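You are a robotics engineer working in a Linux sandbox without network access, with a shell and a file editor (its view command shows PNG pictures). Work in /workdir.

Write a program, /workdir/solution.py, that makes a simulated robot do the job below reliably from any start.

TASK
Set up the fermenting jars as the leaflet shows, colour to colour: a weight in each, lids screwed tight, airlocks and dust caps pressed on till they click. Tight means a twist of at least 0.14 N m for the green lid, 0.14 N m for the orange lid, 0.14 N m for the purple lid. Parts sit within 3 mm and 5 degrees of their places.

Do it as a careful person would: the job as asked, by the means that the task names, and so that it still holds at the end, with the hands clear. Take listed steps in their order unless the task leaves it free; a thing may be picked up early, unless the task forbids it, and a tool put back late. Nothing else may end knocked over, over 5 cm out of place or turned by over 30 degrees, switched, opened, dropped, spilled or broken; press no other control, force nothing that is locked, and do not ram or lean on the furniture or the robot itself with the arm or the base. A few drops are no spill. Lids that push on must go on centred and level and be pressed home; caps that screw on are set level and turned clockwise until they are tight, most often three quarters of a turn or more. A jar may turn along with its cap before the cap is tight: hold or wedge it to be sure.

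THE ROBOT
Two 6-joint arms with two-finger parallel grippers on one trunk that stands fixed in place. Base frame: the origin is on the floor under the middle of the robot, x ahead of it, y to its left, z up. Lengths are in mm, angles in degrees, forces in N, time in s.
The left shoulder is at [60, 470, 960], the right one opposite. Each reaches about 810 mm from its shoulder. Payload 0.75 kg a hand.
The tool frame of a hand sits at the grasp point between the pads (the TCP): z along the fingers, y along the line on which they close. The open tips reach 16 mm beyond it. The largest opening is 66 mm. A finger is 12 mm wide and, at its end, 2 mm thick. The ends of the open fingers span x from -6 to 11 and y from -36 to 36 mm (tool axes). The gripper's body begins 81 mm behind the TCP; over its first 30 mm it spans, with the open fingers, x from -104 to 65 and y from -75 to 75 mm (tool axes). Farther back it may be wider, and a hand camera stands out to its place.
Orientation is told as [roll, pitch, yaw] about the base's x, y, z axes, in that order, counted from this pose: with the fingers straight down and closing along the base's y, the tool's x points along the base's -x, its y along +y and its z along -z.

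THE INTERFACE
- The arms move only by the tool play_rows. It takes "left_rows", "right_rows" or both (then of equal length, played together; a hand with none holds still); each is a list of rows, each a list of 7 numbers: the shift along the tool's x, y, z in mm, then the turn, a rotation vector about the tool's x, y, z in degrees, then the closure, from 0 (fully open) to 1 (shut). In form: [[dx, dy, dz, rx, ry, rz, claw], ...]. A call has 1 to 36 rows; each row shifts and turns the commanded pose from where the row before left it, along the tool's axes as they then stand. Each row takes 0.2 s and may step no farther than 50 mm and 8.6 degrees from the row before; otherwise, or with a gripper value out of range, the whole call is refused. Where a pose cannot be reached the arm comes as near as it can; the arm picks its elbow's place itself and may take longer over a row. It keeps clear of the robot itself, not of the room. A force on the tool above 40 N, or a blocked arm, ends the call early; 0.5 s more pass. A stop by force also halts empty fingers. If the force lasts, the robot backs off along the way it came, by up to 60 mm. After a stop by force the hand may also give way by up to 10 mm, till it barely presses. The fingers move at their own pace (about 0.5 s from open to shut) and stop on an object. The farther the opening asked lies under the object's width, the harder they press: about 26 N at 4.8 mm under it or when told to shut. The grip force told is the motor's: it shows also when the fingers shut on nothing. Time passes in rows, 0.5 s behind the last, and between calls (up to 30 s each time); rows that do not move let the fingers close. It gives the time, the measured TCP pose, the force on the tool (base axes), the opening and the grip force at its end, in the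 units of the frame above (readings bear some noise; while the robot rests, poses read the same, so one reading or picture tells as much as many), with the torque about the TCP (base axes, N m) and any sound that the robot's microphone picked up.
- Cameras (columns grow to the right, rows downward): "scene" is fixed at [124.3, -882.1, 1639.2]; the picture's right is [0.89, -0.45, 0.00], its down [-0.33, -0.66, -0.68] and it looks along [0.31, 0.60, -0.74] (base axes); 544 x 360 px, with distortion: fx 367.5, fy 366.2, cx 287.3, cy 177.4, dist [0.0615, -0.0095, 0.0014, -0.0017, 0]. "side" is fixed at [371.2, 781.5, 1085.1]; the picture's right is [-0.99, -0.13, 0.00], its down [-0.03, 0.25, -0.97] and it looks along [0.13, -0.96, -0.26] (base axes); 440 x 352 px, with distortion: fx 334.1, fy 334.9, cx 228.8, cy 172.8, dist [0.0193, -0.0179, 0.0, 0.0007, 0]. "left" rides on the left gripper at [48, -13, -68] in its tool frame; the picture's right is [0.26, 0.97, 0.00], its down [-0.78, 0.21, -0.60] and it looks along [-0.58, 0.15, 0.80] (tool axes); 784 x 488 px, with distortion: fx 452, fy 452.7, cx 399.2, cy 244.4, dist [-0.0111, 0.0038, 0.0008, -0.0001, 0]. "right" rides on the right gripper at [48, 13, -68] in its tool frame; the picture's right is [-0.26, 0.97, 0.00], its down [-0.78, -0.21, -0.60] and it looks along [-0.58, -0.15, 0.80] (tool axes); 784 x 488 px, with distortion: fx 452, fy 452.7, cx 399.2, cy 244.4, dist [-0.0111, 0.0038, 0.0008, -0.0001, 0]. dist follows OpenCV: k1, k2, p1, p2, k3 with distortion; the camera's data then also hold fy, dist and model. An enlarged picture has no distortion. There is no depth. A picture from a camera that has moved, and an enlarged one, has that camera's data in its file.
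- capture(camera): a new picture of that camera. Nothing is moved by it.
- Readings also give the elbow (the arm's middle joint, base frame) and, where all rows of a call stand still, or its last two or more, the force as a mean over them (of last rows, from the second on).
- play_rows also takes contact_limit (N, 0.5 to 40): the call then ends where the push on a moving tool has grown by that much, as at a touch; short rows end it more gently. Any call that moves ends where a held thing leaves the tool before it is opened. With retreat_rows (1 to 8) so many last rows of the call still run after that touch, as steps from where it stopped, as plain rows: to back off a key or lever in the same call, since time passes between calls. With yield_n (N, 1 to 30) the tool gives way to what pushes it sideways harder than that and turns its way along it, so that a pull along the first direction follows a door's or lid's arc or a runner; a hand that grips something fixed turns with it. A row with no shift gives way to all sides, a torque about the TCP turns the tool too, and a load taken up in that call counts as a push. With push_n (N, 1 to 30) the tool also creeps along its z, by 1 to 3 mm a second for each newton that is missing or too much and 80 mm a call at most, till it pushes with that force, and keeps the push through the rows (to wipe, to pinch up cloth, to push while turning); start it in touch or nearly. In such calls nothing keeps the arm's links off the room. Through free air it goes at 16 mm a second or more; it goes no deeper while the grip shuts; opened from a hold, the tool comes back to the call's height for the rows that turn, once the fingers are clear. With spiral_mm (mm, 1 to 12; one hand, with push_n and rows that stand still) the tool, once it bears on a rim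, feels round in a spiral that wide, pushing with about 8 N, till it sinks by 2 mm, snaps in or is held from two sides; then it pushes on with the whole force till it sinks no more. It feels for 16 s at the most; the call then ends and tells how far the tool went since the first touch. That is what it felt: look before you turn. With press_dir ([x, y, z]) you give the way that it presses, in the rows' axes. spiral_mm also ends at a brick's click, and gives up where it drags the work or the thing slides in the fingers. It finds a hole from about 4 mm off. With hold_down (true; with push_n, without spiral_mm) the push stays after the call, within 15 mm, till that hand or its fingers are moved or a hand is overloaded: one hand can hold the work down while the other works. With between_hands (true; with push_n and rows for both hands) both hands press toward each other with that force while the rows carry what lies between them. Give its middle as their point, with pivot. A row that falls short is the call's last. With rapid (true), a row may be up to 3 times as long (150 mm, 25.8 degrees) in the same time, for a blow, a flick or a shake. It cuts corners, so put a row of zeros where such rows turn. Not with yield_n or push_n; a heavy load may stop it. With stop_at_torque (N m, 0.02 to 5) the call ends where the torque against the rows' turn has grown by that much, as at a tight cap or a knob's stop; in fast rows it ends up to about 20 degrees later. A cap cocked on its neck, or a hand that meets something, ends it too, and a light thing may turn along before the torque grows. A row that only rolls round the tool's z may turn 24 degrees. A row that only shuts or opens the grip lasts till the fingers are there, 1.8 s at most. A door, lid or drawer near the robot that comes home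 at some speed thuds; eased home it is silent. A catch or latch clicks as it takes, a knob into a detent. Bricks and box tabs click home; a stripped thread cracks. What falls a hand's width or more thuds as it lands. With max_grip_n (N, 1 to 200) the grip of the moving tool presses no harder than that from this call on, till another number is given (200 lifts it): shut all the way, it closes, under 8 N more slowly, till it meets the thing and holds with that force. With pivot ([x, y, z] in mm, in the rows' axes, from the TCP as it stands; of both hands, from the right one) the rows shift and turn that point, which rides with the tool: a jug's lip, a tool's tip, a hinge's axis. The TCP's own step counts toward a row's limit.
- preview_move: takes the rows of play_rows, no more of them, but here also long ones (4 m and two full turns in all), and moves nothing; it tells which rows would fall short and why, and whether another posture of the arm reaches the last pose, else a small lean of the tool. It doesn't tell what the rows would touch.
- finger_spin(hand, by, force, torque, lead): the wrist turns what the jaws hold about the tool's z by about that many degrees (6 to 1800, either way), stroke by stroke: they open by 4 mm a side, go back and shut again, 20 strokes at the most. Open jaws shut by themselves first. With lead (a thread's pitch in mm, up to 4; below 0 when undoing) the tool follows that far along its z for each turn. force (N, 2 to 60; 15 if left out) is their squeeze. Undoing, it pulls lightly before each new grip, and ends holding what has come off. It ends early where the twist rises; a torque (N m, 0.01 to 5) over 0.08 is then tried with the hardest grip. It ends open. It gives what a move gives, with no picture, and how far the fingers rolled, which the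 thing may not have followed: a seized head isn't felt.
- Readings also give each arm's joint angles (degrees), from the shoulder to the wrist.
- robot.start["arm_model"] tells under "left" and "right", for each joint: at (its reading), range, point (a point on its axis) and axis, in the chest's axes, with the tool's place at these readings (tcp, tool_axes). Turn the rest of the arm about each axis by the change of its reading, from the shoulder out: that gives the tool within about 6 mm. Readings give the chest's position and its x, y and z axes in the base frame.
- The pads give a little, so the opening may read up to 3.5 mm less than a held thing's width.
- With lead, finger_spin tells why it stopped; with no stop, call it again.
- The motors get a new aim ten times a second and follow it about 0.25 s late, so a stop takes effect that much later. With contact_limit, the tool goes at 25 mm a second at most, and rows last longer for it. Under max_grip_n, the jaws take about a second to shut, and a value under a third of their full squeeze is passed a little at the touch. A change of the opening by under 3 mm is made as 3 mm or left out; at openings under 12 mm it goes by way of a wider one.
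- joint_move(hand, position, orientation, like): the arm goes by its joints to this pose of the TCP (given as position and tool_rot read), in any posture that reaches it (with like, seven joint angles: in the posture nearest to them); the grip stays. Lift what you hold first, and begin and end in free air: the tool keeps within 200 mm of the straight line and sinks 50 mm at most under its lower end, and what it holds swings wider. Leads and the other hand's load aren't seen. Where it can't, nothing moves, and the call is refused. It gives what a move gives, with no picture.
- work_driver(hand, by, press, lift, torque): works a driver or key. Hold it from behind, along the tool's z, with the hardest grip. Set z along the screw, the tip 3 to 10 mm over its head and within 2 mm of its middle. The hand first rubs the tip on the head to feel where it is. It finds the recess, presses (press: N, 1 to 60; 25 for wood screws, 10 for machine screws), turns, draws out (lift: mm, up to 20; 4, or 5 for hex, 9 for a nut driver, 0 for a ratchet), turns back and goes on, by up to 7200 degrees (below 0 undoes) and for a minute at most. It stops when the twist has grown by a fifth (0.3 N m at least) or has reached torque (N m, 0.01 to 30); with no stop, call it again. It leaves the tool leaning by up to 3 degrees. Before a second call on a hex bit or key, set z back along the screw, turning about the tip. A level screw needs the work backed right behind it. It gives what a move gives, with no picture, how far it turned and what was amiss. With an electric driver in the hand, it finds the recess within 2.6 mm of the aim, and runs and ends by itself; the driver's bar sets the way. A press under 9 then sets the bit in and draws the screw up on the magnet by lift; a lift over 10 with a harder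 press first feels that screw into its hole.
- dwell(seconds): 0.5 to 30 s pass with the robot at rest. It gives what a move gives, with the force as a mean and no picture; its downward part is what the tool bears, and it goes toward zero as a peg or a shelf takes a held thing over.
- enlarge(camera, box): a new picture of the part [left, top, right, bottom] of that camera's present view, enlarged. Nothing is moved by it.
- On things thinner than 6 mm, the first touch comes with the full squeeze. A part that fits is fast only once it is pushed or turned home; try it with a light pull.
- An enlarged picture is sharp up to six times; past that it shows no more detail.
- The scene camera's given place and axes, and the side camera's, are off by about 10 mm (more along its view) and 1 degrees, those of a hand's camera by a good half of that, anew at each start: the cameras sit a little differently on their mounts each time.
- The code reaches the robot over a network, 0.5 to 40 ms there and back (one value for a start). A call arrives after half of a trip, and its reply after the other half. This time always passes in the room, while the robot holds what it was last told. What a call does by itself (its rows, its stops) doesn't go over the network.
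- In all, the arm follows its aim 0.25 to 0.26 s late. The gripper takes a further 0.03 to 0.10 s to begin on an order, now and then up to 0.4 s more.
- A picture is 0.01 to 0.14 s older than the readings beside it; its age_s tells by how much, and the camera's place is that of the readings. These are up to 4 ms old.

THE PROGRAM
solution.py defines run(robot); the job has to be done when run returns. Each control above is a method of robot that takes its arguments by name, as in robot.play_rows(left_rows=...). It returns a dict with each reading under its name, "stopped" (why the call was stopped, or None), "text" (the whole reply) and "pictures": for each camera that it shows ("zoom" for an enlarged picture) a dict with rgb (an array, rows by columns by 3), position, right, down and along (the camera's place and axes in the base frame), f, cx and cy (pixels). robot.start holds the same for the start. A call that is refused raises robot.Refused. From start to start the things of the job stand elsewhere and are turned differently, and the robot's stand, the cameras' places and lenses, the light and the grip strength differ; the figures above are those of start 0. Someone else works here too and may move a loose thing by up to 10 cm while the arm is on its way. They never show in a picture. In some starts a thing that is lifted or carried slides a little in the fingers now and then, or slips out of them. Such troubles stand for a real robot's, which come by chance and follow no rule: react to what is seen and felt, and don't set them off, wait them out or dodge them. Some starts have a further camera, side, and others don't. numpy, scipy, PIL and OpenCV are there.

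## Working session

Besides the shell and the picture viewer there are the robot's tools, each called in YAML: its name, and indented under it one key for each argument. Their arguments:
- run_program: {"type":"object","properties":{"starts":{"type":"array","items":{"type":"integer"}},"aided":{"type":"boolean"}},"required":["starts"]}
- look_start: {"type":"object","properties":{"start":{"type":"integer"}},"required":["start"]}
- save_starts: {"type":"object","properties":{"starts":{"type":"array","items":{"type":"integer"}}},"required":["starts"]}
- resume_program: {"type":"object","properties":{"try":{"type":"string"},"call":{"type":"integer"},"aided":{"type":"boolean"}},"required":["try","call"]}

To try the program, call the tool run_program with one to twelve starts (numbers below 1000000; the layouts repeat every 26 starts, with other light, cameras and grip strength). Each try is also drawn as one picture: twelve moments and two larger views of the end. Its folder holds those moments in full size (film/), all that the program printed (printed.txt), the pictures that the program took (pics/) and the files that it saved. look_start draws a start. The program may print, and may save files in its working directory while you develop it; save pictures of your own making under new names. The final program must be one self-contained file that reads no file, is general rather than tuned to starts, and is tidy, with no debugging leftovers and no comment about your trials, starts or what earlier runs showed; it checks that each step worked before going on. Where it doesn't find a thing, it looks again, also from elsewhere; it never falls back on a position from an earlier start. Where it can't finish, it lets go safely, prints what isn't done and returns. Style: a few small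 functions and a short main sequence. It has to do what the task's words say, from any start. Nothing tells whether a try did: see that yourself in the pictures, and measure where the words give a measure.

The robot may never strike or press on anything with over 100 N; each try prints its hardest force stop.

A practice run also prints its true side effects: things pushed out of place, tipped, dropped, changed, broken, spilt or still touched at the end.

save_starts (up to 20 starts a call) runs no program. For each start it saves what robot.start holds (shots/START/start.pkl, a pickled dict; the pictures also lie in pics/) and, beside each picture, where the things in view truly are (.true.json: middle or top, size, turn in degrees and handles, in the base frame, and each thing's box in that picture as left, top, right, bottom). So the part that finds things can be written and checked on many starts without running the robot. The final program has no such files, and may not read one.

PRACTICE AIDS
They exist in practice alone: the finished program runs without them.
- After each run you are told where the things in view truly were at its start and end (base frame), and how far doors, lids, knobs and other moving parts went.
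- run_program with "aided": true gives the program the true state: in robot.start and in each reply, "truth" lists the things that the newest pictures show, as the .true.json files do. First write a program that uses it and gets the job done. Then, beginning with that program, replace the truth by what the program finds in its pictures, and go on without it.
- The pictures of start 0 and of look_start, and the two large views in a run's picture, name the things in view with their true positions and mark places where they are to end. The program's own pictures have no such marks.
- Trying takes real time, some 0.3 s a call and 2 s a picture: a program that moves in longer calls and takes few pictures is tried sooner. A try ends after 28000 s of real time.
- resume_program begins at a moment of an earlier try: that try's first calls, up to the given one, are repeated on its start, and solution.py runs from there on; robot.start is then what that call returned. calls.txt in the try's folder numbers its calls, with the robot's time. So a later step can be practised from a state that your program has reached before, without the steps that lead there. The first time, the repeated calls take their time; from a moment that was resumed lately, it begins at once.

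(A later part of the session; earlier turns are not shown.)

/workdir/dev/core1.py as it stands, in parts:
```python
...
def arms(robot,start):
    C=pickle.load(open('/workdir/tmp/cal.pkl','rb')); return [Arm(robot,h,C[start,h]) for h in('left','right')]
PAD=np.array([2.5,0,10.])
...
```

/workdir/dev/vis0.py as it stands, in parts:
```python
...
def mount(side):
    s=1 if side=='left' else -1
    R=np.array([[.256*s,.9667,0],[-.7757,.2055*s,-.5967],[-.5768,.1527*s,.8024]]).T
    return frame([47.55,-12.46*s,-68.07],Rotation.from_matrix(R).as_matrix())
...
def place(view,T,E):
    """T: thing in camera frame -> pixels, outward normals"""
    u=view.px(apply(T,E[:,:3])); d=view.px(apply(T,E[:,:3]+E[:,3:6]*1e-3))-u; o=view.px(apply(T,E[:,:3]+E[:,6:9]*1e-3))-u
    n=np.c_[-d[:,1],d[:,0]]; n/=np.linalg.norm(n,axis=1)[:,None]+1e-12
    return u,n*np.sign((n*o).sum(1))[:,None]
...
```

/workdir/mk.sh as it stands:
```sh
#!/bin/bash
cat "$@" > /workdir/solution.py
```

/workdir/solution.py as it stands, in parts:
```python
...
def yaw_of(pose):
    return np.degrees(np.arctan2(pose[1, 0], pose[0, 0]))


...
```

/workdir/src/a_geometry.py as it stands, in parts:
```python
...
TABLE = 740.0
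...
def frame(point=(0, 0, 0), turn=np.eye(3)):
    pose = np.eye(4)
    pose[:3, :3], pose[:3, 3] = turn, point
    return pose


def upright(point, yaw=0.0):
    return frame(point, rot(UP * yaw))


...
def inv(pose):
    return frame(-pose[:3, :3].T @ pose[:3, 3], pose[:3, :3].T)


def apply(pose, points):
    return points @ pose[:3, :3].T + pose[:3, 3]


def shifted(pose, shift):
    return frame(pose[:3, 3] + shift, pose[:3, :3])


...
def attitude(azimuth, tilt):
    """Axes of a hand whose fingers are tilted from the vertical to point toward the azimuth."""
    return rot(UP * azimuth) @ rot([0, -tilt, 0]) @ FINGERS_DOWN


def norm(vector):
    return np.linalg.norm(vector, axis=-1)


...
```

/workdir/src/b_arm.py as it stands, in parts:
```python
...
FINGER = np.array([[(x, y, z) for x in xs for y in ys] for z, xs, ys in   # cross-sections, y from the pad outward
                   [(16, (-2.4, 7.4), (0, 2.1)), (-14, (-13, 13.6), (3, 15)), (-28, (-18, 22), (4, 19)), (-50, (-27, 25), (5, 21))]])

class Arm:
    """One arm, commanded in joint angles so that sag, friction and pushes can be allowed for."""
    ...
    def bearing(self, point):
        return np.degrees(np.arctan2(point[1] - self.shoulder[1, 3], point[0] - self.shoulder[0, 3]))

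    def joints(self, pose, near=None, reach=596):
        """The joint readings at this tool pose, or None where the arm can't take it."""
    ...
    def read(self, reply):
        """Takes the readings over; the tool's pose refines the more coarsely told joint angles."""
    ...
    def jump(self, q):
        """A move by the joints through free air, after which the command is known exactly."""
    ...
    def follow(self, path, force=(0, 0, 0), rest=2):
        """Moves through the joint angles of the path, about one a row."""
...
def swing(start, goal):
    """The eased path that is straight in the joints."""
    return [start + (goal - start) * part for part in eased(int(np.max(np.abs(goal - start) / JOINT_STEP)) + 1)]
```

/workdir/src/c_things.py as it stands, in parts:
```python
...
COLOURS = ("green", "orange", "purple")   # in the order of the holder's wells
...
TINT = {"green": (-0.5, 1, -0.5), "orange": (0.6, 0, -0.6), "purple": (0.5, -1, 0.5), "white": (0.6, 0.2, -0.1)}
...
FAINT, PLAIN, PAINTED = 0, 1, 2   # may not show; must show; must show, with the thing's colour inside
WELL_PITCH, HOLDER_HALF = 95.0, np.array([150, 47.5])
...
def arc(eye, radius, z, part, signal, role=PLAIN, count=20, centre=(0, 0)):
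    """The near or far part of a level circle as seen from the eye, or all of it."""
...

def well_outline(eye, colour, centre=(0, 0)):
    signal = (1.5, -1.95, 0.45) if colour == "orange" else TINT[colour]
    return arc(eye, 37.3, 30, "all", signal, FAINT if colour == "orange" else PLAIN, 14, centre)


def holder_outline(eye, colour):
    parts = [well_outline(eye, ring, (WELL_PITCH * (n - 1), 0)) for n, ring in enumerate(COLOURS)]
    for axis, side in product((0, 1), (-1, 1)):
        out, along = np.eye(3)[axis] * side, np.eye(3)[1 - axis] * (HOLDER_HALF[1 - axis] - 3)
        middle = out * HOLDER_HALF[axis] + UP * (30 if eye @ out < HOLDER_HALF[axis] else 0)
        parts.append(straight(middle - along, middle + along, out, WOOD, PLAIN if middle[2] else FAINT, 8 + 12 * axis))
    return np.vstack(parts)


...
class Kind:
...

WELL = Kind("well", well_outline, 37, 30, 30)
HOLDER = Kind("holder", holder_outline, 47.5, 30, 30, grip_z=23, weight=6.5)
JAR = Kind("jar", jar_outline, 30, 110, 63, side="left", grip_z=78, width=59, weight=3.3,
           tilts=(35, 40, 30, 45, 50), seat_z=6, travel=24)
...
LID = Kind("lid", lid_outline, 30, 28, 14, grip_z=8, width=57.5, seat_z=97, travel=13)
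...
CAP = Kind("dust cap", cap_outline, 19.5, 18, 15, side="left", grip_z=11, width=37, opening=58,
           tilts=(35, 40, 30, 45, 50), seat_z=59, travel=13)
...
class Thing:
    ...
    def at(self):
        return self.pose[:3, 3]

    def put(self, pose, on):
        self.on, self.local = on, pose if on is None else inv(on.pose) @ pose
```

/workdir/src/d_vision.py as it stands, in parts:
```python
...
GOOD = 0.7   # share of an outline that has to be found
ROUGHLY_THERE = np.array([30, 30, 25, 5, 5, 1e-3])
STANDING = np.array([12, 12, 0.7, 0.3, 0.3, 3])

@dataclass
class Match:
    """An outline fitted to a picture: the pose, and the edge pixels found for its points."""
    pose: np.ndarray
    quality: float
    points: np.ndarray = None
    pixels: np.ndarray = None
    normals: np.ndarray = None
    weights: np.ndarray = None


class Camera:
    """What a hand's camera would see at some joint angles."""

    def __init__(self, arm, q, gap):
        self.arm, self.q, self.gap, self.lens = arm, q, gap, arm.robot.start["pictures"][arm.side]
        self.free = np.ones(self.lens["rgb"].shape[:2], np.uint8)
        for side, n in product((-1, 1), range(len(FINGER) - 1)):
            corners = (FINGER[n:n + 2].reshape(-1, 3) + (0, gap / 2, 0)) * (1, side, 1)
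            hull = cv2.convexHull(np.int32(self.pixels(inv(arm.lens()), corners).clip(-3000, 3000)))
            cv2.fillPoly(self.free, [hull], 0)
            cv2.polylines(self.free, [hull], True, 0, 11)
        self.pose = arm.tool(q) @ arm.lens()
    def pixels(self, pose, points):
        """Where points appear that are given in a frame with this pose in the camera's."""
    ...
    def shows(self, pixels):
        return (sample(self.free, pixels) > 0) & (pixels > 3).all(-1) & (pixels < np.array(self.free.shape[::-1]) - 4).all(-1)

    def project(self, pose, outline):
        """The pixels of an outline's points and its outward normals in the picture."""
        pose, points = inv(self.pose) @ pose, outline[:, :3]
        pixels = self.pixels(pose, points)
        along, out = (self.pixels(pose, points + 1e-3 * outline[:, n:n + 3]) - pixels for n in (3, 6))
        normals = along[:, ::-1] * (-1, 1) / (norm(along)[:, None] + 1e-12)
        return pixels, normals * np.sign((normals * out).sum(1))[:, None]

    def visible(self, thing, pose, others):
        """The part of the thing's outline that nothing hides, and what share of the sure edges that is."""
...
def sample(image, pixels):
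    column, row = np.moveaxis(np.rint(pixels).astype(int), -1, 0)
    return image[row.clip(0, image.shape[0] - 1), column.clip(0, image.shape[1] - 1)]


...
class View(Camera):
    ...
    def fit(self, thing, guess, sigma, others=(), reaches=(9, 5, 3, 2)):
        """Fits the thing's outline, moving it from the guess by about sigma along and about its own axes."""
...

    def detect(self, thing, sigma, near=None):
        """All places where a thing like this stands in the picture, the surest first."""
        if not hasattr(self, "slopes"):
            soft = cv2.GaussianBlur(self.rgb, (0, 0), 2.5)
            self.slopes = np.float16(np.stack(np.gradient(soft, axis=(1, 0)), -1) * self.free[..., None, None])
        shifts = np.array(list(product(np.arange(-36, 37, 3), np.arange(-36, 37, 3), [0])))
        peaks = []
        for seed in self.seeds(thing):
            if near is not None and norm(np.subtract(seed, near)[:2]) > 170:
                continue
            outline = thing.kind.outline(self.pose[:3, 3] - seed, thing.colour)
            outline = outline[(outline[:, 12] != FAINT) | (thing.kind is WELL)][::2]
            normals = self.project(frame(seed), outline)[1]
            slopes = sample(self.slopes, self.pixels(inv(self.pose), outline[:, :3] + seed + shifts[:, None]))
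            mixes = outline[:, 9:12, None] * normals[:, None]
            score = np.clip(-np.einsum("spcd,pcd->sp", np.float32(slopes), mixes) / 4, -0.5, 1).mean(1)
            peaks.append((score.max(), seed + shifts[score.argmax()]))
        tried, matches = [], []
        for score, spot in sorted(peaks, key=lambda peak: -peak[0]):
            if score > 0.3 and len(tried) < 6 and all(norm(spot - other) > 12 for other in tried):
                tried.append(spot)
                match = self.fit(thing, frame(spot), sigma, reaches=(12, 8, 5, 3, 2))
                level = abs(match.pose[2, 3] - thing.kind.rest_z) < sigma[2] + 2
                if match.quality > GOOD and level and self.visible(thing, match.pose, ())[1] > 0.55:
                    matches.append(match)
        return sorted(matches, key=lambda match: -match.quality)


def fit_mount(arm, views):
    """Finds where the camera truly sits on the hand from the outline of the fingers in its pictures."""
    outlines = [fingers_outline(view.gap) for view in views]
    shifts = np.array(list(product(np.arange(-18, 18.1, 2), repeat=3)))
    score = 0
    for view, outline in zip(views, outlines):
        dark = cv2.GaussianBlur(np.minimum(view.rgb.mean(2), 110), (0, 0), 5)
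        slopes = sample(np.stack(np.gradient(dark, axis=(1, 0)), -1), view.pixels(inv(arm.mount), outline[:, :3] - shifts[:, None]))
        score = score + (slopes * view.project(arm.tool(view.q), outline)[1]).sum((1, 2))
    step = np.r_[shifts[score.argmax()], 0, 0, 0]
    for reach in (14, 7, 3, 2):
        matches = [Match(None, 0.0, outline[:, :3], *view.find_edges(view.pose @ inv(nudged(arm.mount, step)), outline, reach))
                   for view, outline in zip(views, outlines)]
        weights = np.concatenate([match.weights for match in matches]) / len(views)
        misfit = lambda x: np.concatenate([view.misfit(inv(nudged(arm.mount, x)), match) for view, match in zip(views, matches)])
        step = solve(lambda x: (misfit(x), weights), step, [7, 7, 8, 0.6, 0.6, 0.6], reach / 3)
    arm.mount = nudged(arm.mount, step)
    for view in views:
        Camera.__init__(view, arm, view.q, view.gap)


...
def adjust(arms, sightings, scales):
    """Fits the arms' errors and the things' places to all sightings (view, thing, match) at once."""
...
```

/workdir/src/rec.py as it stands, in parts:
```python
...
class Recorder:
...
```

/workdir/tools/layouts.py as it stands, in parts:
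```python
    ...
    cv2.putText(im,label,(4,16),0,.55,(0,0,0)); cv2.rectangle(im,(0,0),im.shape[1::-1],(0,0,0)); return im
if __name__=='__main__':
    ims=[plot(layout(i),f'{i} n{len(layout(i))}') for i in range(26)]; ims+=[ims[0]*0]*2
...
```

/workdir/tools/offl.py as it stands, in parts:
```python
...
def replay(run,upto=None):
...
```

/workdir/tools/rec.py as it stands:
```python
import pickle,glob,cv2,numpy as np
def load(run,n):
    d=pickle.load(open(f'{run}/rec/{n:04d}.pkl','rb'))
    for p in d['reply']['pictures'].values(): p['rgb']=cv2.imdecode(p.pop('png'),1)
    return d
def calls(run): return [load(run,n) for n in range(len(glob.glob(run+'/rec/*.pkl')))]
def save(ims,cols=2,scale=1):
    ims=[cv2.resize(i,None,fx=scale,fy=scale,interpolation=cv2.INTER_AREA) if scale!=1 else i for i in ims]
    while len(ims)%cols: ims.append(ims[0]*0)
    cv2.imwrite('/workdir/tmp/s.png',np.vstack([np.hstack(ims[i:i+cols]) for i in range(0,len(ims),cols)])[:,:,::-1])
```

View /workdir/tmp/s.png

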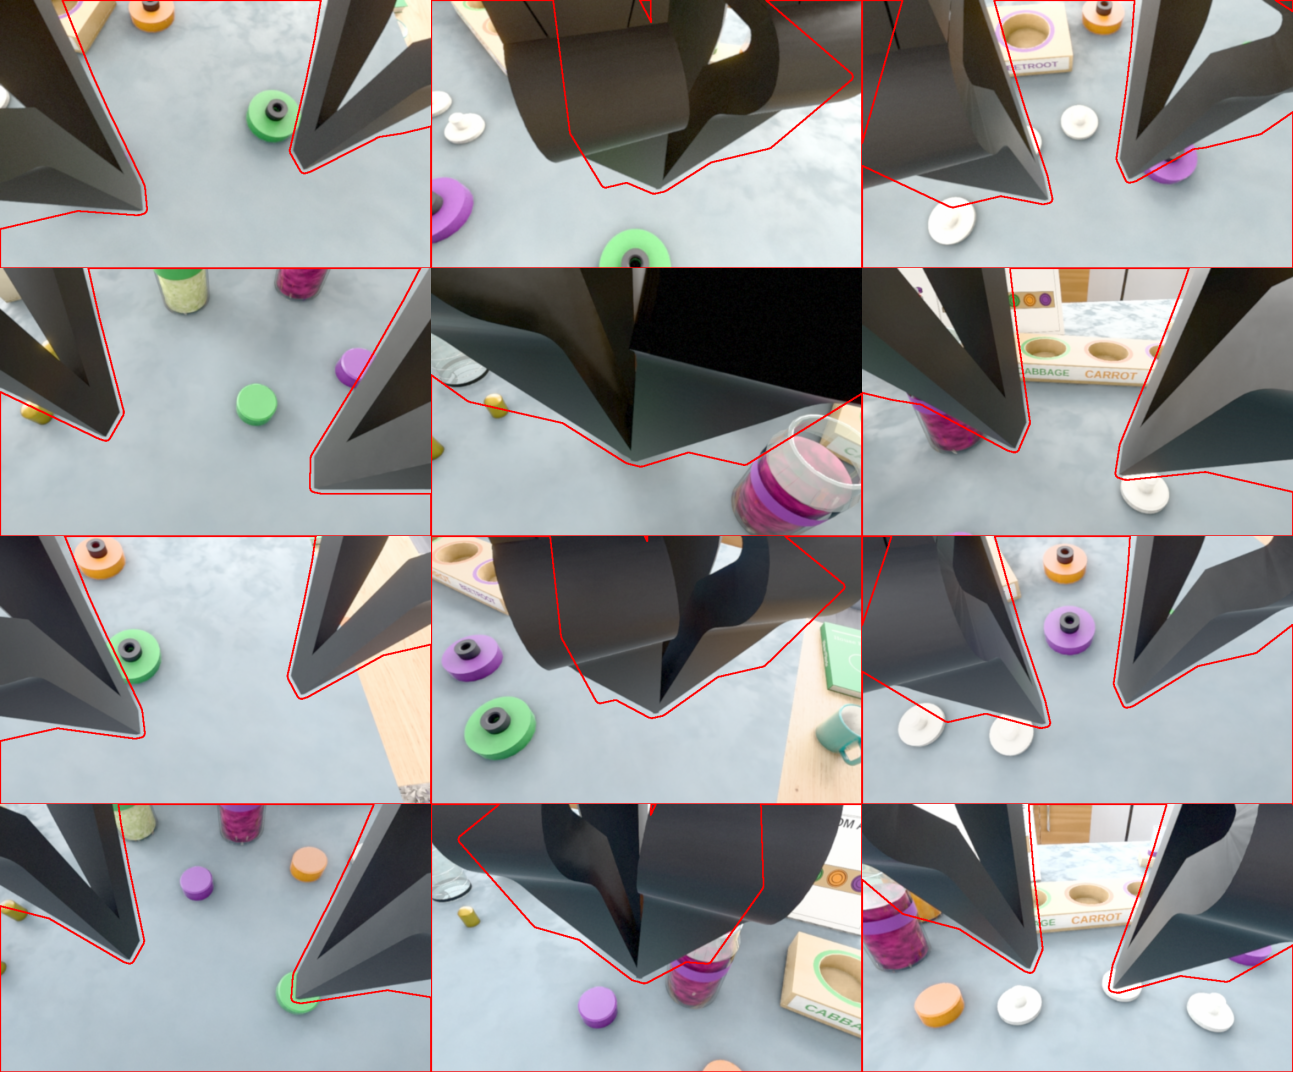

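```bash
cd /workdir && python3 - <<'E'
s=open('src/b_arm.py').read()
s=s.replace("(-28, (-18, 22), (4, 19)), (-50, (-27, 25), (5, 21))]])","(-28, (-18, 19), (4, 19)), (-42, (-24, 29), (5, 27)),\n                    (-55, (-27, 29), (5, 28))]])")
open('src/b_arm.py','w').write(s)
E
cd tools; cat > cover.py <<'E'
from offl import *
rb=types.SimpleNamespace(start=load('/workdir/runs/017_start2',0)['reply'])
def viewpoint(arm, point, tilt, turn, height):
    R=attitude(arm.bearing(point)+turn,tilt); ax=R@arm.mount[:3,2]; T=frame(np.r_[point,TABLE]-R@arm.mount[:3,3],R); return shifted(T,-ax*(height-T[2,3])/-ax[2])
Z=dict(right=[((330,650),(-520,-190),30,10),((650,810),(-525,-205),18,25),((395,540),(-290,55),22,5),((540,660),(-270,-130),38,30),((540,660),(-80,50),38,30)],
       left=[((335,520),(-70,335),20,10),((530,695),(60,335),32,50),((395,540),(-160,55),22,5),((540,660),(-80,50),38,30)])
for side in('right','left'):
    A=Arm(rb,side); P=np.array([(x,y,TABLE+z,r) for xs,ys,r,z in Z[side] for x in np.arange(xs[0],xs[1]+1,25) for y in np.arange(ys[0],ys[1]+1,25)])
    ring=np.array([(1,0,0),(0,1,0),(-1,0,0),(0,-1,0),(0,0,.8),(0,0,-.8)]); X=P[:,None,:3]+ring*P[:,3,None,None]*.9
    cam=Camera(A,A.q,66); C=[]
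    for x,y,t,a,h in product(range(380,781,40),range(-500,341,40),(-20,-10,0,10,20),(-50,-25,0,25,50),(920,960,1000)):
        T=viewpoint(A,(x,y),t,a,h); q=A.joints(T,reach=585)
        if q is None or T[0,3]<255 or q[4]<30 or T[1,3]>330: continue
        e=(T@A.mount); d=X[:,0]-e[:3,3]; ok=cam.shows(cam.pixels(inv(e),X)).all(1)&(norm(d)<430)&(-d[:,2]>.55*norm(d))
        if ok.sum()>20: C.append(((x,y,t,a,h),ok,q,T))
    n=np.zeros(len(P)); S=[]; OK=np.array([c[1] for c in C],float); Q=np.array([c[2] for c in C])
    def best(S):
        n=sum((OK[i] for i in S),np.zeros(len(P))); div=np.min([np.abs(Q[:,3:]-Q[i,3:])@[1,1,.4] for i in S],0).clip(0,30) if S else 0
        return int((OK@(.3**n)*(1+div/60)).argmax())
    for k in range(8): S.append(best(S))
    for it in range(3):
        for k in range(8): S[k]=best(S[:k]+S[k+1:])
    n=OK[S].sum(0); print(side,len(C),np.bincount(n.astype(int)),P[n==0][:,:2].tolist())
    for i in sorted(S,key=lambda i:C[i][2][0]): print(C[i][0],C[i][3][:3,3].round(),round(A.bearing(C[i][0])+C[i][0][3]),C[i][2].round(),OK[i].sum())
E
python3 cover.py
```

```text
right 6936 [  2  54 190 124  42   5] [[640.0, -80.0], [640.0, 45.0]]
(540, -460, -20, -50, 1000) [ 523. -376. 1000.] -49 [  5.  32.  57.  16. 103.  56.] 111.0
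(700, -260, 0, 50, 1000) [ 584. -416. 1000.] 68 [  6.  37.  46.   0.  97. -62.] 126.0
(380, -380, -10, 50, 920) [ 315. -447.  920.] 66 [ 11.  -9. 128.  -9.  66. -50.] 123.0
(660, -340, -10, 0, 960) [ 547. -325.  960.] 12 [ 16.  41.  47.   1. 102.   4.] 109.0
(580, -300, -20, 50, 1000) [ 513. -353. 1000.] 68 [ 21.  33.  56. -15. 105. -50.] 167.0
(420, -260, -20, 25, 960) [ 355. -291.  960.] 55 [ 35.  12.  96.  -7.  91. -19.] 158.0
(620, 20, 10, 0, 960) [417. -93. 960.] 41 [47. 27. 72. -1. 72.  6.] 86.0
(540, -60, 0, -25, 960) [375. -62. 960.] 16 [52. 34. 59.  0. 87. 37.] 119.0
left 3665 [  0   9  87 114  80  10   4] []
(580, 140, -10, -25, 960) [490. 210. 960.] -57 [ 33.  39.  51.  -4.  99. -25.] 110.0
(500, 220, -20, 50, 1000) [ 445.  155. 1000.] 20 [ 33.  40.  44.  17. 108.  57.] 136.0
(420, -220, 20, -50, 960) [488. 103. 960.] -112 [ 34.  42.  47.  20.  87. -79.] 95.0
(540, 220, -10, 25, 960) [431. 187. 960.] -3 [35. 29. 68.  5. 91. 32.] 113.0
(620, -180, 20, -25, 960) [473. 116. 960.] -74 [ 36.  28.  72.  13.  65. -42.] 94.0
(540, 300, 0, 50, 960) [424. 183. 960.] 30 [38. 22. 78. -0. 79. 69.] 88.0
(420, 100, -20, 0, 1000) [ 338.  124. 1000.] -46 [ 51.  33.  56.   2. 111.   5.] 153.0
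(420, 20, -20, -50, 960) [397.  89. 960.] -101 [ 54.  45.  42. -15. 106. -50.] 130.0
```

```bash
cd /workdir && python3 - <<'E'
s=open('src/c_things.py').read()
s=s.replace('''def well_outline(eye, colour, centre=(0, 0)):
    signal = (1.5, -1.95, 0.45) if colour == "orange" else TINT[colour]
    return arc(eye, 37.3, 30, "all", signal, FAINT if colour == "orange" else PLAIN, 14, centre)


def holder_outline(eye, colour):
    parts = [well_outline(eye, ring, (WELL_PITCH * (n - 1), 0)) for n, ring in enumerate(COLOURS)]
''','''def holder_outline(eye, colour):
    rings = [(TINT["green"], PLAIN), ((1.5, -1.95, 0.45), FAINT), (TINT["purple"], PLAIN)]
    parts = [arc(eye, 37.3, 30, "all", *ring, 14, (WELL_PITCH * (n - 1), 0)) for n, ring in enumerate(rings)]
''')
s=s.replace('''WELL = Kind("well", well_outline, 37, 30, 30)\n''','')
open('src/c_things.py','w').write(s)
s=open('src/d_vision.py').read()
a=s.index("    def detect(self"); b=s.index("def fit_mount")
s=s[:a]+'''    def best_near(self, thing, seed, slopes):
        """The score and pose at which the thing's outline best lies on the picture's edges, around a seed."""
        outline = thing.kind.outline(apply(inv(seed), self.pose[:3, 3]), thing.colour)
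        outline = outline[outline[:, 12] != FAINT][::2]
        shifts = np.mgrid[-32:33:4, -32:33:4, :1].reshape(3, -1).T
        pixels = self.pixels(inv(self.pose), apply(seed, outline[:, :3]) + shifts[:, None])
        mixes = outline[:, 9:12, None] * self.project(seed, outline)[1][:, None]
        scores = np.clip(-np.einsum("spcd,pcd->sp", sample(slopes, pixels), mixes) / 3, -0.5, 1) * self.shows(pixels)
        scores = scores.mean(1) * (1.5 if thing.kind is HOLDER else 1)
        return scores.max(), shifted(seed, shifts[scores.argmax()])

    def detect(self, thing, sigma):
        """The poses at which a thing like this stands in the picture, the surest first."""
        seeds, yaws = self.seeds(thing), [0]
        if thing.kind is HOLDER:
            seeds, yaws = seeds[::3], range(-135, -44, 3)
        slopes = np.stack(np.gradient(cv2.GaussianBlur(self.rgb, (0, 0), 3), axis=(1, 0)), -1) if seeds else None
        peaks = [self.best_near(thing, upright(seed, yaw), slopes) for seed, yaw in product(seeds, yaws)]
        tried, matches = [], []
        for score, pose in sorted(peaks, key=lambda peak: -peak[0]):
            if score > 0.35 and len(tried) < 5 and all(norm(pose[:2, 3] - other) > 12 for other in tried):
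                tried.append(pose[:2, 3])
                match = self.fit(thing, pose, sigma, reaches=(12, 8, 5, 3, 2))
                level = abs(match.pose[2, 3] - thing.kind.rest_z) < sigma[2] + 2
                if match.quality > GOOD and level and self.visible(thing, match.pose, ())[1] > enough(thing):
                    matches.append(match)
        return sorted(matches, key=lambda match: -match.quality)


def enough(thing):
    """The share of a thing's outline that has to be in view to go by it."""
    return 0.3 if thing.kind is HOLDER else 0.55


'''+s[b:]
s+='''
def sightings_of(things, views, others):
    """All good fits of the things, at their known places, in the views."""
    in_view = [(view, thing) for view, thing in product(views, things)
               if norm(view.pose[:3, 3] - thing.at) < 480 and view.visible(thing, thing.pose, others)[1] > enough(thing)]
    fits = [(view, thing, view.fit(thing, thing.pose, STANDING, others)) for view, thing in in_view]
    return [fit for fit in fits if fit[2].quality > GOOD], len(fits)


def find(thing, views, others):
    """Puts the thing where the views agree best that it stands; tells whether there is such a place."""
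    best, tried = 0.0, []
    for view in views:
        for match in view.detect(thing, STANDING):
            trial = Thing(thing.kind, thing.colour, None, match.pose)
            rest = [other for other in others if other is not thing]
            taken = any(other.on is None and footprint(other).distance(trial.at[None]) < thing.kind.radius - 8 for other in rest)
            if not taken and all(norm(trial.at - spot) > 10 for spot in tried):
                tried.append(trial.at)
                good, count = sightings_of([trial], views, rest)
                support = sum(fit[2].quality for fit in good) - 0.4 * count
                if support > best:
                    best = support
                    thing.put(match.pose, None)
        if best > 1:
            break
    return best > 0


def calibrate(arms, things, views):
    """Finds the things and the arms' errors: roughly from the plainest things, then finely from all."""
    for arm in arms:
        fit_mount(arm, [view for view in views if view.arm is arm])
    sightings = []
    for thing in things:
        if thing.kind in (LID, CAP) or (thing.kind is JAR and thing.colour != "orange"):
            seen = [(view, thing, match) for view in views for match in view.detect(thing, ROUGHLY_THERE)[:1]]
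            if seen:
                spots = np.array([match.pose[:2, 3] for _, _, match in seen])
                support = (norm(spots - spots[:, None]) < 70) @ [(match.quality - GOOD) ** 2 for _, _, match in seen]
                thing.put(frame([*spots[support.argmax()], TABLE]), None)
                sightings += [fit for fit, spot in zip(seen, spots) if norm(spot - thing.at[:2]) < 70]
    adjust(arms, sightings, (100, 40, 20, 10, 5, 3))
    for thing in things:
        known = [other for other in things if other.local is not None]
        if thing.local is None or not sightings_of([thing], views, known)[0]:
            thing.local = None
            find(thing, views, known)
    known = [thing for thing in things if thing.local is not None]
    adjust(arms, sightings_of(known, views, known)[0], (8, 4, 2, 1.5))

'''
open('src/d_vision.py','w').write(s)
s=open('src/c_things.py').read()
s+='''
@dataclass
class Block:
    """An obstacle: a rectangle with rounded sides that reaches from the table up to top."""
    pose: np.ndarray
    half: tuple
    radius: float
    top: float

    def distance(self, points):
        flat = np.abs((points[..., :2] - self.pose[:2, 3]) @ self.pose[:2, :2]) - self.half
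        side, above = norm(flat.clip(0)) + flat.max(-1).clip(max=0) - self.radius, points[..., 2] - self.top
        return np.where((side > 0) & (above > 0), np.hypot(side, above), np.maximum(side, above))


def footprint(thing):
    top = thing.at[2] + thing.kind.height
    if thing.kind is HOLDER:
        return Block(thing.pose, HOLDER_HALF, 0, top)
    return Block(frame(thing.at), (0, 0), thing.kind.radius, top)

'''
open('src/c_things.py','w').write(s)
E
cat > dev/s1.py <<'E'

SURVEY = {"right": [(523, -376, 1000, -49, -20), (574, -416, 1000, 68, 0), (315, -447, 920, 66, -10), (547, -325, 960, 12, -10),
                    (513, -353, 1000, 68, -20), (355, -291, 960, 55, -20), (417, -93, 960, 41, 10), (375, -62, 960, 16, 0)],
          "left": [(338, 124, 1000, -46, -20), (397, 89, 960, -101, -20), (488, 103, 960, -112, 20), (473, 116, 960, -74, 20),
                   (490, 210, 960, -57, -10), (431, 187, 960, -3, -10), (445, 155, 1000, 20, -20), (424, 183, 960, 30, 0)]}
def run(robot):
    robot=Recorder(robot); L,R=Arm(robot,'left'),Arm(robot,'right')
    home={L:frame([300,330,1020],attitude(-30,0)),R:frame([330,-450,1000],attitude(5,0))}
    for A in(L,R): A.jump(A.joints(home[A]))
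    for A in(R,L):
        for *p,a,t in SURVEY[A.side]:
            A.follow(swing(A.q,A.joints(frame(p,attitude(a,t)))),rest=3); robot.capture(camera=A.side)
        A.follow(swing(A.q,A.joints(home[A])))
E
./mk.sh src/a_geometry.py src/b_arm.py src/rec.py dev/s1.py; rm -rf runs/017_*/pics; df -h . | tail -1
```

```text
/dev/vda        252G  2.2G   79G   3% /
```

run_program:
  starts: [0,10,14,31,44,59]
  aided: true

```text
start 0: the program ran to its end; ended at 73 s after 36 calls; force stops 0; side effects: none; picture: runs/018_start0/film.png
truly, at the start (base frame, mm): jar holder middle [630.0, -124.0, 755.0], turned -107.0 degrees; cabbage jar middle [565.0, 229.0, 795.0], turned -80.0 degrees; pickle weight middle [418.0, -69.0, 753.0], turned -51.0 degrees; carrot jar middle [675.0, 144.0, 795.0], turned -87.0 degrees; pickle weight middle [467.0, -158.0, 753.0], turned -87.0 degrees; beetroot jar middle [534.0, 90.0, 795.0], turned -90.0 degrees; pickle weight middle [465.0, -228.0, 753.0], turned -92.0 degrees; green lid middle [449.0, -486.0, 754.0], turned -115.0 degrees; green airlock middle [759.0, -417.0, 782.0], turned -68.0 degrees; green dust cap middle [398.0, 204.0, 749.0], turned -70.0 degrees; orange lid middle [609.0, -334.0, 754.0], turned -91.0 degrees; orange airlock middle [783.0, -477.0, 782.0], turned -68.0 degrees; orange dust cap middle [369.0, 23.0, 749.0], turned -109.0 degrees; purple lid middle [388.0, -296.0, 754.0], turned -103.0 degrees; purple airlock middle [735.0, -356.0, 782.0], turned -68.0 degrees; purple dust cap middle [400.0, 89.0, 749.0], turned -69.0 degrees
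truly, at the end (base frame, mm): jar holder middle [630.0, -124.0, 755.0], turned -107.0 degrees; cabbage jar middle [565.0, 229.0, 795.0], turned -80.0 degrees; pickle weight middle [418.0, -69.0, 753.0], turned -51.0 degrees; carrot jar middle [675.0, 144.0, 795.0], turned -87.0 degrees; pickle weight middle [467.0, -158.0, 753.0], turned -87.0 degrees; beetroot jar middle [534.0, 90.0, 795.0], turned -90.0 degrees; pickle weight middle [465.0, -228.0, 753.0], turned -92.0 degrees; green lid middle [449.0, -486.0, 754.0], turned -115.0 degrees; green airlock middle [759.0, -417.0, 782.0], turned -68.0 degrees; green dust cap middle [398.0, 204.0, 749.0], turned -70.0 degrees; orange lid middle [609.0, -334.0, 754.0], turned -91.0 degrees; orange airlock middle [783.0, -477.0, 782.0], turned -68.0 degrees; orange dust cap middle [369.0, 23.0, 749.0], turned -109.0 degrees; purple lid middle [388.0, -296.0, 754.0], turned -103.0 degrees; purple airlock middle [735.0, -356.0, 782.0], turned -68.0 degrees; purple dust cap middle [400.0, 89.0, 749.0], turned -69.0 degrees

start 10: the program ran to its end; ended at 73 s after 36 calls; force stops 0; side effects: none; picture: runs/018_start10/film.png
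truly, at the start (base frame, mm): jar holder middle [627.0, -67.0, 755.0], turned -92.0 degrees; cabbage jar middle [626.0, 318.0, 795.0], turned -86.0 degrees; pickle weight middle [465.0, 52.0, 753.0], turned -72.0 degrees; carrot jar middle [659.0, 177.0, 795.0], turned -117.0 degrees; pickle weight middle [468.0, -58.0, 753.0], turned -69.0 degrees; beetroot jar middle [567.0, 180.0, 795.0], turned -85.0 degrees; pickle weight middle [416.0, -132.0, 753.0], turned -99.0 degrees; green lid middle [444.0, -338.0, 754.0], turned -73.0 degrees; green airlock middle [771.0, -332.0, 782.0], turned -110.0 degrees; green dust cap middle [340.0, 197.0, 749.0], turned -74.0 degrees; orange lid middle [594.0, -292.0, 754.0], turned -71.0 degrees; orange airlock middle [749.0, -394.0, 782.0], turned -110.0 degrees; orange dust cap middle [478.0, 126.0, 749.0], turned -75.0 degrees; purple lid middle [494.0, -242.0, 754.0], turned -108.0 degrees; purple airlock middle [793.0, -271.0, 782.0], turned -110.0 degrees; purple dust cap middle [497.0, 260.0, 749.0], turned -97.0 degrees
truly, at the end (base frame, mm): jar holder middle [627.0, -67.0, 755.0], turned -92.0 degrees; cabbage jar middle [626.0, 318.0, 795.0], turned -86.0 degrees; pickle weight middle [465.0, 52.0, 753.0], turned -72.0 degrees; carrot jar middle [659.0, 177.0, 795.0], turned -117.0 degrees; pickle weight middle [468.0, -58.0, 753.0], turned -69.0 degrees; beetroot jar middle [567.0, 180.0, 795.0], turned -85.0 degrees; pickle weight middle [416.0, -132.0, 753.0], turned -99.0 degrees; green lid middle [444.0, -338.0, 754.0], turned -73.0 degrees; green airlock middle [771.0, -332.0, 782.0], turned -110.0 degrees; green dust cap middle [340.0, 197.0, 749.0], turned -74.0 degrees; orange lid middle [594.0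, -292.0, 754.0], turned -71.0 degrees; orange airlock middle [749.0, -394.0, 782.0], turned -110.0 degrees; orange dust cap middle [478.0, 126.0, 749.0], turned -75.0 degrees; purple lid middle [494.0, -242.0, 754.0], turned -108.0 degrees; purple airlock middle [793.0, -271.0, 782.0], turned -110.0 degrees; purple dust cap middle [497.0, 260.0, 749.0], turned -97.0 degrees

start 14: the program ran to its end; ended at 74 s after 36 calls; force stops 0; side effects: none; picture: runs/018_start14/film.png
truly, at the start (base frame, mm): jar holder middle [608.0, -51.0, 755.0], turned -80.0 degrees; cabbage jar middle [601.0, 330.0, 795.0], turned -115.0 degrees; pickle weight middle [436.0, 37.0, 753.0], turned -125.0 degrees; carrot jar middle [668.0, 202.0, 795.0], turned -84.0 degrees; pickle weight middle [468.0, -50.0, 753.0], turned -103.0 degrees; beetroot jar middle [551.0, 217.0, 795.0], turned -77.0 degrees; pickle weight middle [471.0, -137.0, 753.0], turned -94.0 degrees; green lid middle [460.0, -351.0, 754.0], turned -92.0 degrees; green airlock middle [671.0, -376.0, 782.0], turned -86.0 degrees; green dust cap middle [459.0, 327.0, 749.0], turned -117.0 degrees; orange lid middle [575.0, -282.0, 754.0], turned -72.0 degrees; orange airlock middle [676.0, -441.0, 782.0], turned -86.0 degrees; orange dust cap middle [382.0, 113.0, 749.0], turned -119.0 degrees; purple lid middle [399.0, -191.0, 754.0], turned -93.0 degrees; purple airlock middle [666.0, -312.0, 782.0], turned -86.0 degrees; purple dust cap middle [346.0, 194.0, 749.0], turned -80.0 degrees
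truly, at the end (base frame, mm): jar holder middle [608.0, -51.0, 755.0], turned -80.0 degrees; cabbage jar middle [601.0, 330.0, 795.0], turned -115.0 degrees; pickle weight middle [436.0, 37.0, 753.0], turned -125.0 degrees; carrot jar middle [668.0, 202.0, 795.0], turned -84.0 degrees; pickle weight middle [468.0, -50.0, 753.0], turned -103.0 degrees; beetroot jar middle [551.0, 217.0, 795.0], turned -77.0 degrees; pickle weight middle [471.0, -137.0, 753.0], turned -94.0 degrees; green lid middle [460.0, -351.0, 754.0], turned -92.0 degrees; green airlock middle [671.0, -376.0, 782.0], turned -86.0 degrees; green dust cap middle [459.0, 327.0, 749.0], turned -117.0 degrees; orange lid middle [575.0, -282.0, 754.0], turned -72.0 degrees; orange airlock middle [676.0, -441.0, 782.0], turned -86.0 degrees; orange dust cap middle [382.0, 113.0, 749.0], turned -119.0 degrees; purple lid middle [399.0, -191.0, 754.0], turned -93.0 degrees; purple airlock middle [666.0, -312.0, 782.0], turned -86.0 degrees; purple dust cap middle [346.0, 194.0, 749.0], turned -80.0 degrees

start 31: the program ran to its end; ended at 74 s after 36 calls; force stops 0; side effects: none; picture: runs/018_start31/film.png
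truly, at the start (base frame, mm): jar holder middle [574.0, -119.0, 755.0], turned -86.0 degrees; cabbage jar middle [558.0, 228.0, 795.0], turned -82.0 degrees; pickle weight middle [424.0, -56.0, 753.0], turned -64.0 degrees; carrot jar middle [674.0, 181.0, 795.0], turned -62.0 degrees; pickle weight middle [455.0, -141.0, 753.0], turned -108.0 degrees; beetroot jar middle [559.0, 105.0, 795.0], turned -101.0 degrees; pickle weight middle [456.0, -248.0, 753.0], turned -83.0 degrees; green lid middle [392.0, -442.0, 754.0], turned -128.0 degrees; green airlock middle [699.0, -461.0, 782.0], turned -52.0 degrees; green dust cap middle [355.0, 121.0, 749.0], turned -128.0 degrees; orange lid middle [558.0, -410.0, 754.0], turned -74.0 degrees; orange airlock middle [739.0, -512.0, 782.0], turned -52.0 degrees; orange dust cap middle [396.0, 45.0, 749.0], turned -63.0 degrees; purple lid middle [442.0, -334.0, 754.0], turned -94.0 degrees; purple airlock middle [659.0, -409.0, 782.0], turned -52.0 degrees; purple dust cap middle [480.0, 124.0, 749.0], turned -108.0 degrees
truly, at the end (base frame, mm): jar holder middle [574.0, -119.0, 755.0], turned -86.0 degrees; cabbage jar middle [558.0, 228.0, 795.0], turned -82.0 degrees; pickle weight middle [424.0, -56.0, 753.0], turned -64.0 degrees; carrot jar middle [674.0, 181.0, 795.0], turned -62.0 degrees; pickle weight middle [455.0, -141.0, 753.0], turned -108.0 degrees; beetroot jar middle [559.0, 105.0, 795.0], turned -101.0 degrees; pickle weight middle [456.0, -248.0, 753.0], turned -83.0 degrees; green lid middle [392.0, -442.0, 754.0], turned -128.0 degrees; green airlock middle [699.0, -461.0, 782.0], turned -52.0 degrees; green dust cap middle [355.0, 121.0, 749.0], turned -128.0 degrees; orange lid middle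 [558.0, -410.0, 754.0], turned -74.0 degrees; orange airlock middle [739.0, -512.0, 782.0], turned -52.0 degrees; orange dust cap middle [396.0, 45.0, 749.0], turned -63.0 degrees; purple lid middle [442.0, -334.0, 754.0], turned -94.0 degrees; purple airlock middle [659.0, -409.0, 782.0], turned -52.0 degrees; purple dust cap middle [480.0, 124.0, 749.0], turned -108.0 degrees

start 44: the program ran to its end; ended at 75 s after 36 calls; force stops 0; side effects: none; picture: runs/018_start44/film.png
truly, at the start (base frame, mm): jar holder middle [622.0, -60.0, 755.0], turned -110.0 degrees; cabbage jar middle [555.0, 329.0, 795.0], turned -74.0 degrees; pickle weight middle [465.0, 37.0, 753.0], turned -67.0 degrees; carrot jar middle [687.0, 194.0, 795.0], turned -91.0 degrees; pickle weight middle [446.0, -56.0, 753.0], turned -109.0 degrees; beetroot jar middle [533.0, 172.0, 795.0], turned -84.0 degrees; pickle weight middle [419.0, -138.0, 753.0], turned -84.0 degrees; green lid middle [547.0, -361.0, 754.0], turned -110.0 degrees; green airlock middle [700.0, -353.0, 782.0], turned -102.0 degrees; green dust cap middle [348.0, 194.0, 749.0], turned -86.0 degrees; orange lid middle [589.0, -270.0, 754.0], turned -90.0 degrees; orange airlock middle [686.0, -417.0, 782.0], turned -102.0 degrees; orange dust cap middle [461.0, 124.0, 749.0], turned -89.0 degrees; purple lid middle [369.0, -214.0, 754.0], turned -100.0 degrees; purple airlock middle [714.0, -289.0, 782.0], turned -102.0 degrees; purple dust cap middle [459.0, 265.0, 749.0], turned -100.0 degrees
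truly, at the end (base frame, mm): jar holder middle [622.0, -60.0, 755.0], turned -110.0 degrees; cabbage jar middle [555.0, 329.0, 795.0], turned -74.0 degrees; pickle weight middle [465.0, 37.0, 753.0], turned -67.0 degrees; carrot jar middle [687.0, 194.0, 795.0], turned -91.0 degrees; pickle weight middle [446.0, -56.0, 753.0], turned -109.0 degrees; beetroot jar middle [533.0, 172.0, 795.0], turned -84.0 degrees; pickle weight middle [419.0, -138.0, 753.0], turned -84.0 degrees; green lid middle [547.0, -361.0, 754.0], turned -110.0 degrees; green airlock middle [700.0, -353.0, 782.0], turned -102.0 degrees; green dust cap middle [348.0, 194.0, 749.0], turned -86.0 degrees; orange lid middle [589.0, -270.0, 754.0], turned -90.0 degrees; orange airlock middle [686.0, -417.0, 782.0], turned -102.0 degrees; orange dust cap middle [461.0, 124.0, 749.0], turned -89.0 degrees; purple lid middle [369.0, -214.0, 754.0], turned -100.0 degrees; purple airlock middle [714.0, -289.0, 782.0], turned -102.0 degrees; purple dust cap middle [459.0, 265.0, 749.0], turned -100.0 degrees

start 59: the program ran to its end; ended at 74 s after 36 calls; force stops 0; side effects: none; picture: runs/018_start59/film.png
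truly, at the start (base frame, mm): jar holder middle [570.0, -121.0, 755.0], turned -96.0 degrees; cabbage jar middle [583.0, 239.0, 795.0], turned -97.0 degrees; pickle weight middle [445.0, -23.0, 753.0], turned -122.0 degrees; carrot jar middle [603.0, 157.0, 795.0], turned -87.0 degrees; pickle weight middle [421.0, -137.0, 753.0], turned -104.0 degrees; beetroot jar middle [563.0, 78.0, 795.0], turned -90.0 degrees; pickle weight middle [446.0, -244.0, 753.0], turned -61.0 degrees; green lid middle [401.0, -453.0, 754.0], turned -83.0 degrees; green airlock middle [773.0, -323.0, 782.0], turned -73.0 degrees; green dust cap middle [403.0, 201.0, 749.0], turned -79.0 degrees; orange lid middle [630.0, -355.0, 754.0], turned -94.0 degrees; orange airlock middle [792.0, -385.0, 782.0], turned -73.0 degrees; orange dust cap middle [379.0, -14.0, 749.0], turned -94.0 degrees; purple lid middle [405.0, -352.0, 754.0], turned -67.0 degrees; purple airlock middle [754.0, -261.0, 782.0], turned -73.0 degrees; purple dust cap middle [432.0, 110.0, 749.0], turned -71.0 degrees
truly, at the end (base frame, mm): jar holder middle [570.0, -121.0, 755.0], turned -96.0 degrees; cabbage jar middle [583.0, 239.0, 795.0], turned -97.0 degrees; pickle weight middle [445.0, -23.0, 753.0], turned -122.0 degrees; carrot jar middle [603.0, 157.0, 795.0], turned -87.0 degrees; pickle weight middle [421.0, -137.0, 753.0], turned -104.0 degrees; beetroot jar middle [563.0, 78.0, 795.0], turned -90.0 degrees; pickle weight middle [446.0, -244.0, 753.0], turned -61.0 degrees; green lid middle [401.0, -453.0, 754.0], turned -83.0 degrees; green airlock middle [773.0, -323.0, 782.0], turned -73.0 degrees; green dust cap middle [403.0, 201.0, 749.0], turned -79.0 degrees; orange lid middle [630.0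, -355.0, 754.0], turned -94.0 degrees; orange airlock middle [792.0, -385.0, 782.0], turned -73.0 degrees; orange dust cap middle [379.0, -14.0, 749.0], turned -94.0 degrees; purple lid middle [405.0, -352.0, 754.0], turned -67.0 degrees; purple airlock middle [754.0, -261.0, 782.0], turned -73.0 degrees; purple dust cap middle [432.0, 110.0, 749.0], turned -71.0 degrees
```

```bash
cd /workdir
cd tools; cat > t2.py <<'E'
from offl import *
import cProfile,pstats
def make(): return [Thing(HOLDER,'orange')]+[Thing(k,c) for k in(LID,CAP,AIRLOCK,JAR) for c in COLOURS]+[Thing(WEIGHT,'white') for _ in COLOURS]
def gauge(P,Q):
    P=P[:,0]+1j*P[:,1]; Q=Q[:,0]+1j*Q[:,1]; r=np.vdot(P-P.mean(),Q-Q.mean()); r/=abs(r); t=Q.mean()-r*P.mean(); return upright([t.real,t.imag,0],np.angle(r,deg=True))
if __name__=='__main__':
  for run in sorted(glob.glob('/workdir/runs/018_*'))[int(sys.argv[1]):int(sys.argv[2])]:
    arms,views=replay(run); things=make(); t0=time.time()
    pr=cProfile.Profile(); 
    if len(sys.argv)>3: pr.enable()
    calibrate(arms,things,views); pr.disable(); t1=time.time()
    T={(str(t),int(t.at[0]),int(t.at[1])):t for v in views for t in v.truth}.values()
    K=[t for t in things if t.local is not None]; M=[min((u for u in T if str(u)==str(t)),key=lambda u:norm(u.at-t.at)) for t in K]
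    P=np.array([t.at for t in K]); Q=np.array([t.at for t in M]); ok=norm(P-Q)<30; G=gauge(P[ok],Q[ok]); S,n=sightings_of(K,views,K)
    print(run[-8:],f'{t1-t0:.0f}s missing',[str(t) for t in things if t.local is None],'gauge',G[:2,3],round(yaw_of(G),2),'sightings',len(S),n,'holder yaw err',round(yaw_of(G@K[0].pose)-yaw_of(M[0].pose),2))
    print('   ',*[f"{t.colour[0]}{t.kind.name[0]}:{e:.1f}/{sum(s[1] is t for s in S)}" for t,e in zip(K,norm(apply(G,P)-Q))])
    for a in arms: print('   ',a.errors)
    # truth-anchored calibration for comparison
    E0=[a.errors for a in arms]; pickle.dump(dict(errors=E0,mount=[a.mount for a in arms],G=G),open(run+'/cal.pkl','wb'))
    if len(sys.argv)>3: pstats.Stats(pr).sort_stats('cumtime').print_stats(18)
E
python3 t2.py 0 3 > /tmp/a.txt & python3 t2.py 3 6; wait; cat /tmp/a.txt
```

```text
_start31 83s missing ['purple airlock'] gauge [-2.6 -0.7] 0.59 sightings 60 64 holder yaw err 0.31
    oh:0.7/7 gl:0.2/3 ol:0.5/3 pl:0.6/4 gd:0.3/2 od:0.3/4 pd:0.5/6 ga:0.8/3 oa:0.9/3 gj:0.7/4 oj:1.2/2 pj:0.9/7 ww:0.8/5 ww:0.6/5 ww:0.5/2
    [ 0.31 -0.59 -0.42  0.75 -1.21  0.43 -0.6   0.16 -4.67  0.11  0.28 -0.03 -0.04  0.26 -0.52  0.18  0.27 -0.05]
    [-0.35  0.59  0.03 -0.43  0.68  1.87  0.44 -0.02  0.26 -0.04 -0.55 -0.04  0.14 -0.    0.31 -0.12  0.23  0.02]
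_start44 63s missing [] gauge [1.01 0.32] 0.02 sightings 67 68 holder yaw err 0.38
    oh:0.9/6 gl:0.3/5 ol:0.3/5 pl:1.0/2 gd:0.3/2 od:0.5/5 pd:0.3/4 ga:1.3/2 oa:1.0/3 pa:0.4/3 gj:0.3/5 oj:0.4/3 pj:0.3/6 ww:0.5/7 ww:0.9/4 ww:0.8/5
    [ 0.12 -0.19 -0.37 -0.15  0.96  3.18  0.49 -0.78 -3.04  0.22  0.06 -0.01  0.52  0.4   0.11  0.16  0.18 -0.13]
    [ 0.69  0.49 -0.7  -2.24  1.12 -1.48 -0.46  0.63 -1.94 -0.14 -0.16  0.08  0.56 -0.21 -0.   -0.2   0.14  0.07]
_start59 57s missing [] gauge [-1.22 -1.13] 0.64 sightings 67 68 holder yaw err 0.04
    oh:0.5/8 gl:0.3/3 ol:0.3/3 pl:0.6/4 gd:0.5/3 od:0.5/4 pd:0.1/6 ga:0.3/2 oa:0.8/1 pa:0.5/3 gj:0.5/4 oj:0.5/5 pj:0.5/7 ww:0.8/3 ww:0.7/4 ww:0.5/7
    [ 1.35  0.44  0.02 -2.34 -2.52  0.18 -1.53  0.11 -2.46 -0.01 -0.57 -0.15  0.63  0.22 -0.55  0.15  0.19 -0.09]
    [-0.55  0.06  0.05 -0.01  1.67 -0.14  1.41  0.07 -0.34 -0.11 -0.14 -0.06  0.17 -0.2   0.06 -0.19  0.27  0.05]
8_start0 67s missing [] gauge [-2.68 -0.18] 0.05 sightings 67 68 holder yaw err -0.42
    oh:0.7/6 gl:0.5/2 ol:0.7/3 pl:0.3/3 gd:0.3/3 od:0.2/4 pd:0.1/5 ga:1.6/3 oa:0.5/3 pa:0.6/2 gj:0.1/4 oj:0.4/3 pj:0.1/7 ww:0.7/8 ww:1.2/5 ww:1.0/6
    [-0.    0.43  0.    0.1  -0.66 -1.53  0.24 -0.55 -1.26  0.01 -0.57  0.    0.47  0.27 -0.08  0.17  0.28 -0.06]
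    [ 0.23  0.4  -0.71 -0.92  0.01 -6.94 -0.43  0.41 -0.6   0.04  0.02  0.03 -0.04 -0.29  0.19 -0.18  0.26  0.02]
_start10 67s missing [] gauge [-1.92  0.79] -0.31 sightings 58 63 holder yaw err 0.11
    oh:0.9/5 gl:0.3/4 ol:0.5/5 pl:0.7/4 gd:0.1/2 od:0.4/5 pd:0.1/4 ga:0.4/2 oa:0.6/2 pa:0.4/2 gj:0.5/4 oj:0.3/1 pj:0.4/5 ww:0.7/6 ww:0.7/4 ww:0.4/3
    [ 0.21  0.74  0.07 -1.21 -0.01  2.87  0.14 -0.22  0.34  0.11 -0.73 -0.02  0.29  0.16  0.06  0.13  0.21 -0.06]
    [ 0.57  0.02  0.39 -0.92 -1.81 -2.03 -0.24  0.14  1.03 -0.13 -0.13  0.06  0.31 -0.18  0.14 -0.15  0.21  0.05]
_start14 58s missing [] gauge [-1.93 -2.06] 0.52 sightings 67 72 holder yaw err -0.14
    oh:0.3/6 gl:1.0/4 ol:1.0/6 pl:0.1/4 gd:0.5/3 od:0.6/6 pd:0.5/2 ga:2.1/2 oa:1.7/4 pa:1.3/3 gj:0.7/4 oj:1.2/2 pj:0.2/4 ww:0.6/8 ww:0.9/6 ww:0.7/3
    [ 0.5   0.33 -0.24 -0.28 -1.87  2.54 -1.34  1.78 -0.64  0.   -0.25 -0.06  0.77  0.47 -0.06  0.18  0.14 -0.15]
    [-0.99  0.07  0.56  2.28  0.22 -0.86  1.37 -1.67  4.49  0.06 -0.15 -0.11  2.72  2.16 -4.08 -0.41 -0.39 -0.25]solution:583: RuntimeWarning: Mean of empty slice.
numpy/_core/_methods.py:136: RuntimeWarning: invalid value encountered in divide
  ret = um.true_divide(
solution:583: RuntimeWarning: Mean of empty slice.
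numpy/_core/_methods.py:136: RuntimeWarning: invalid value encountered in divide
  ret = um.true_divide(
```

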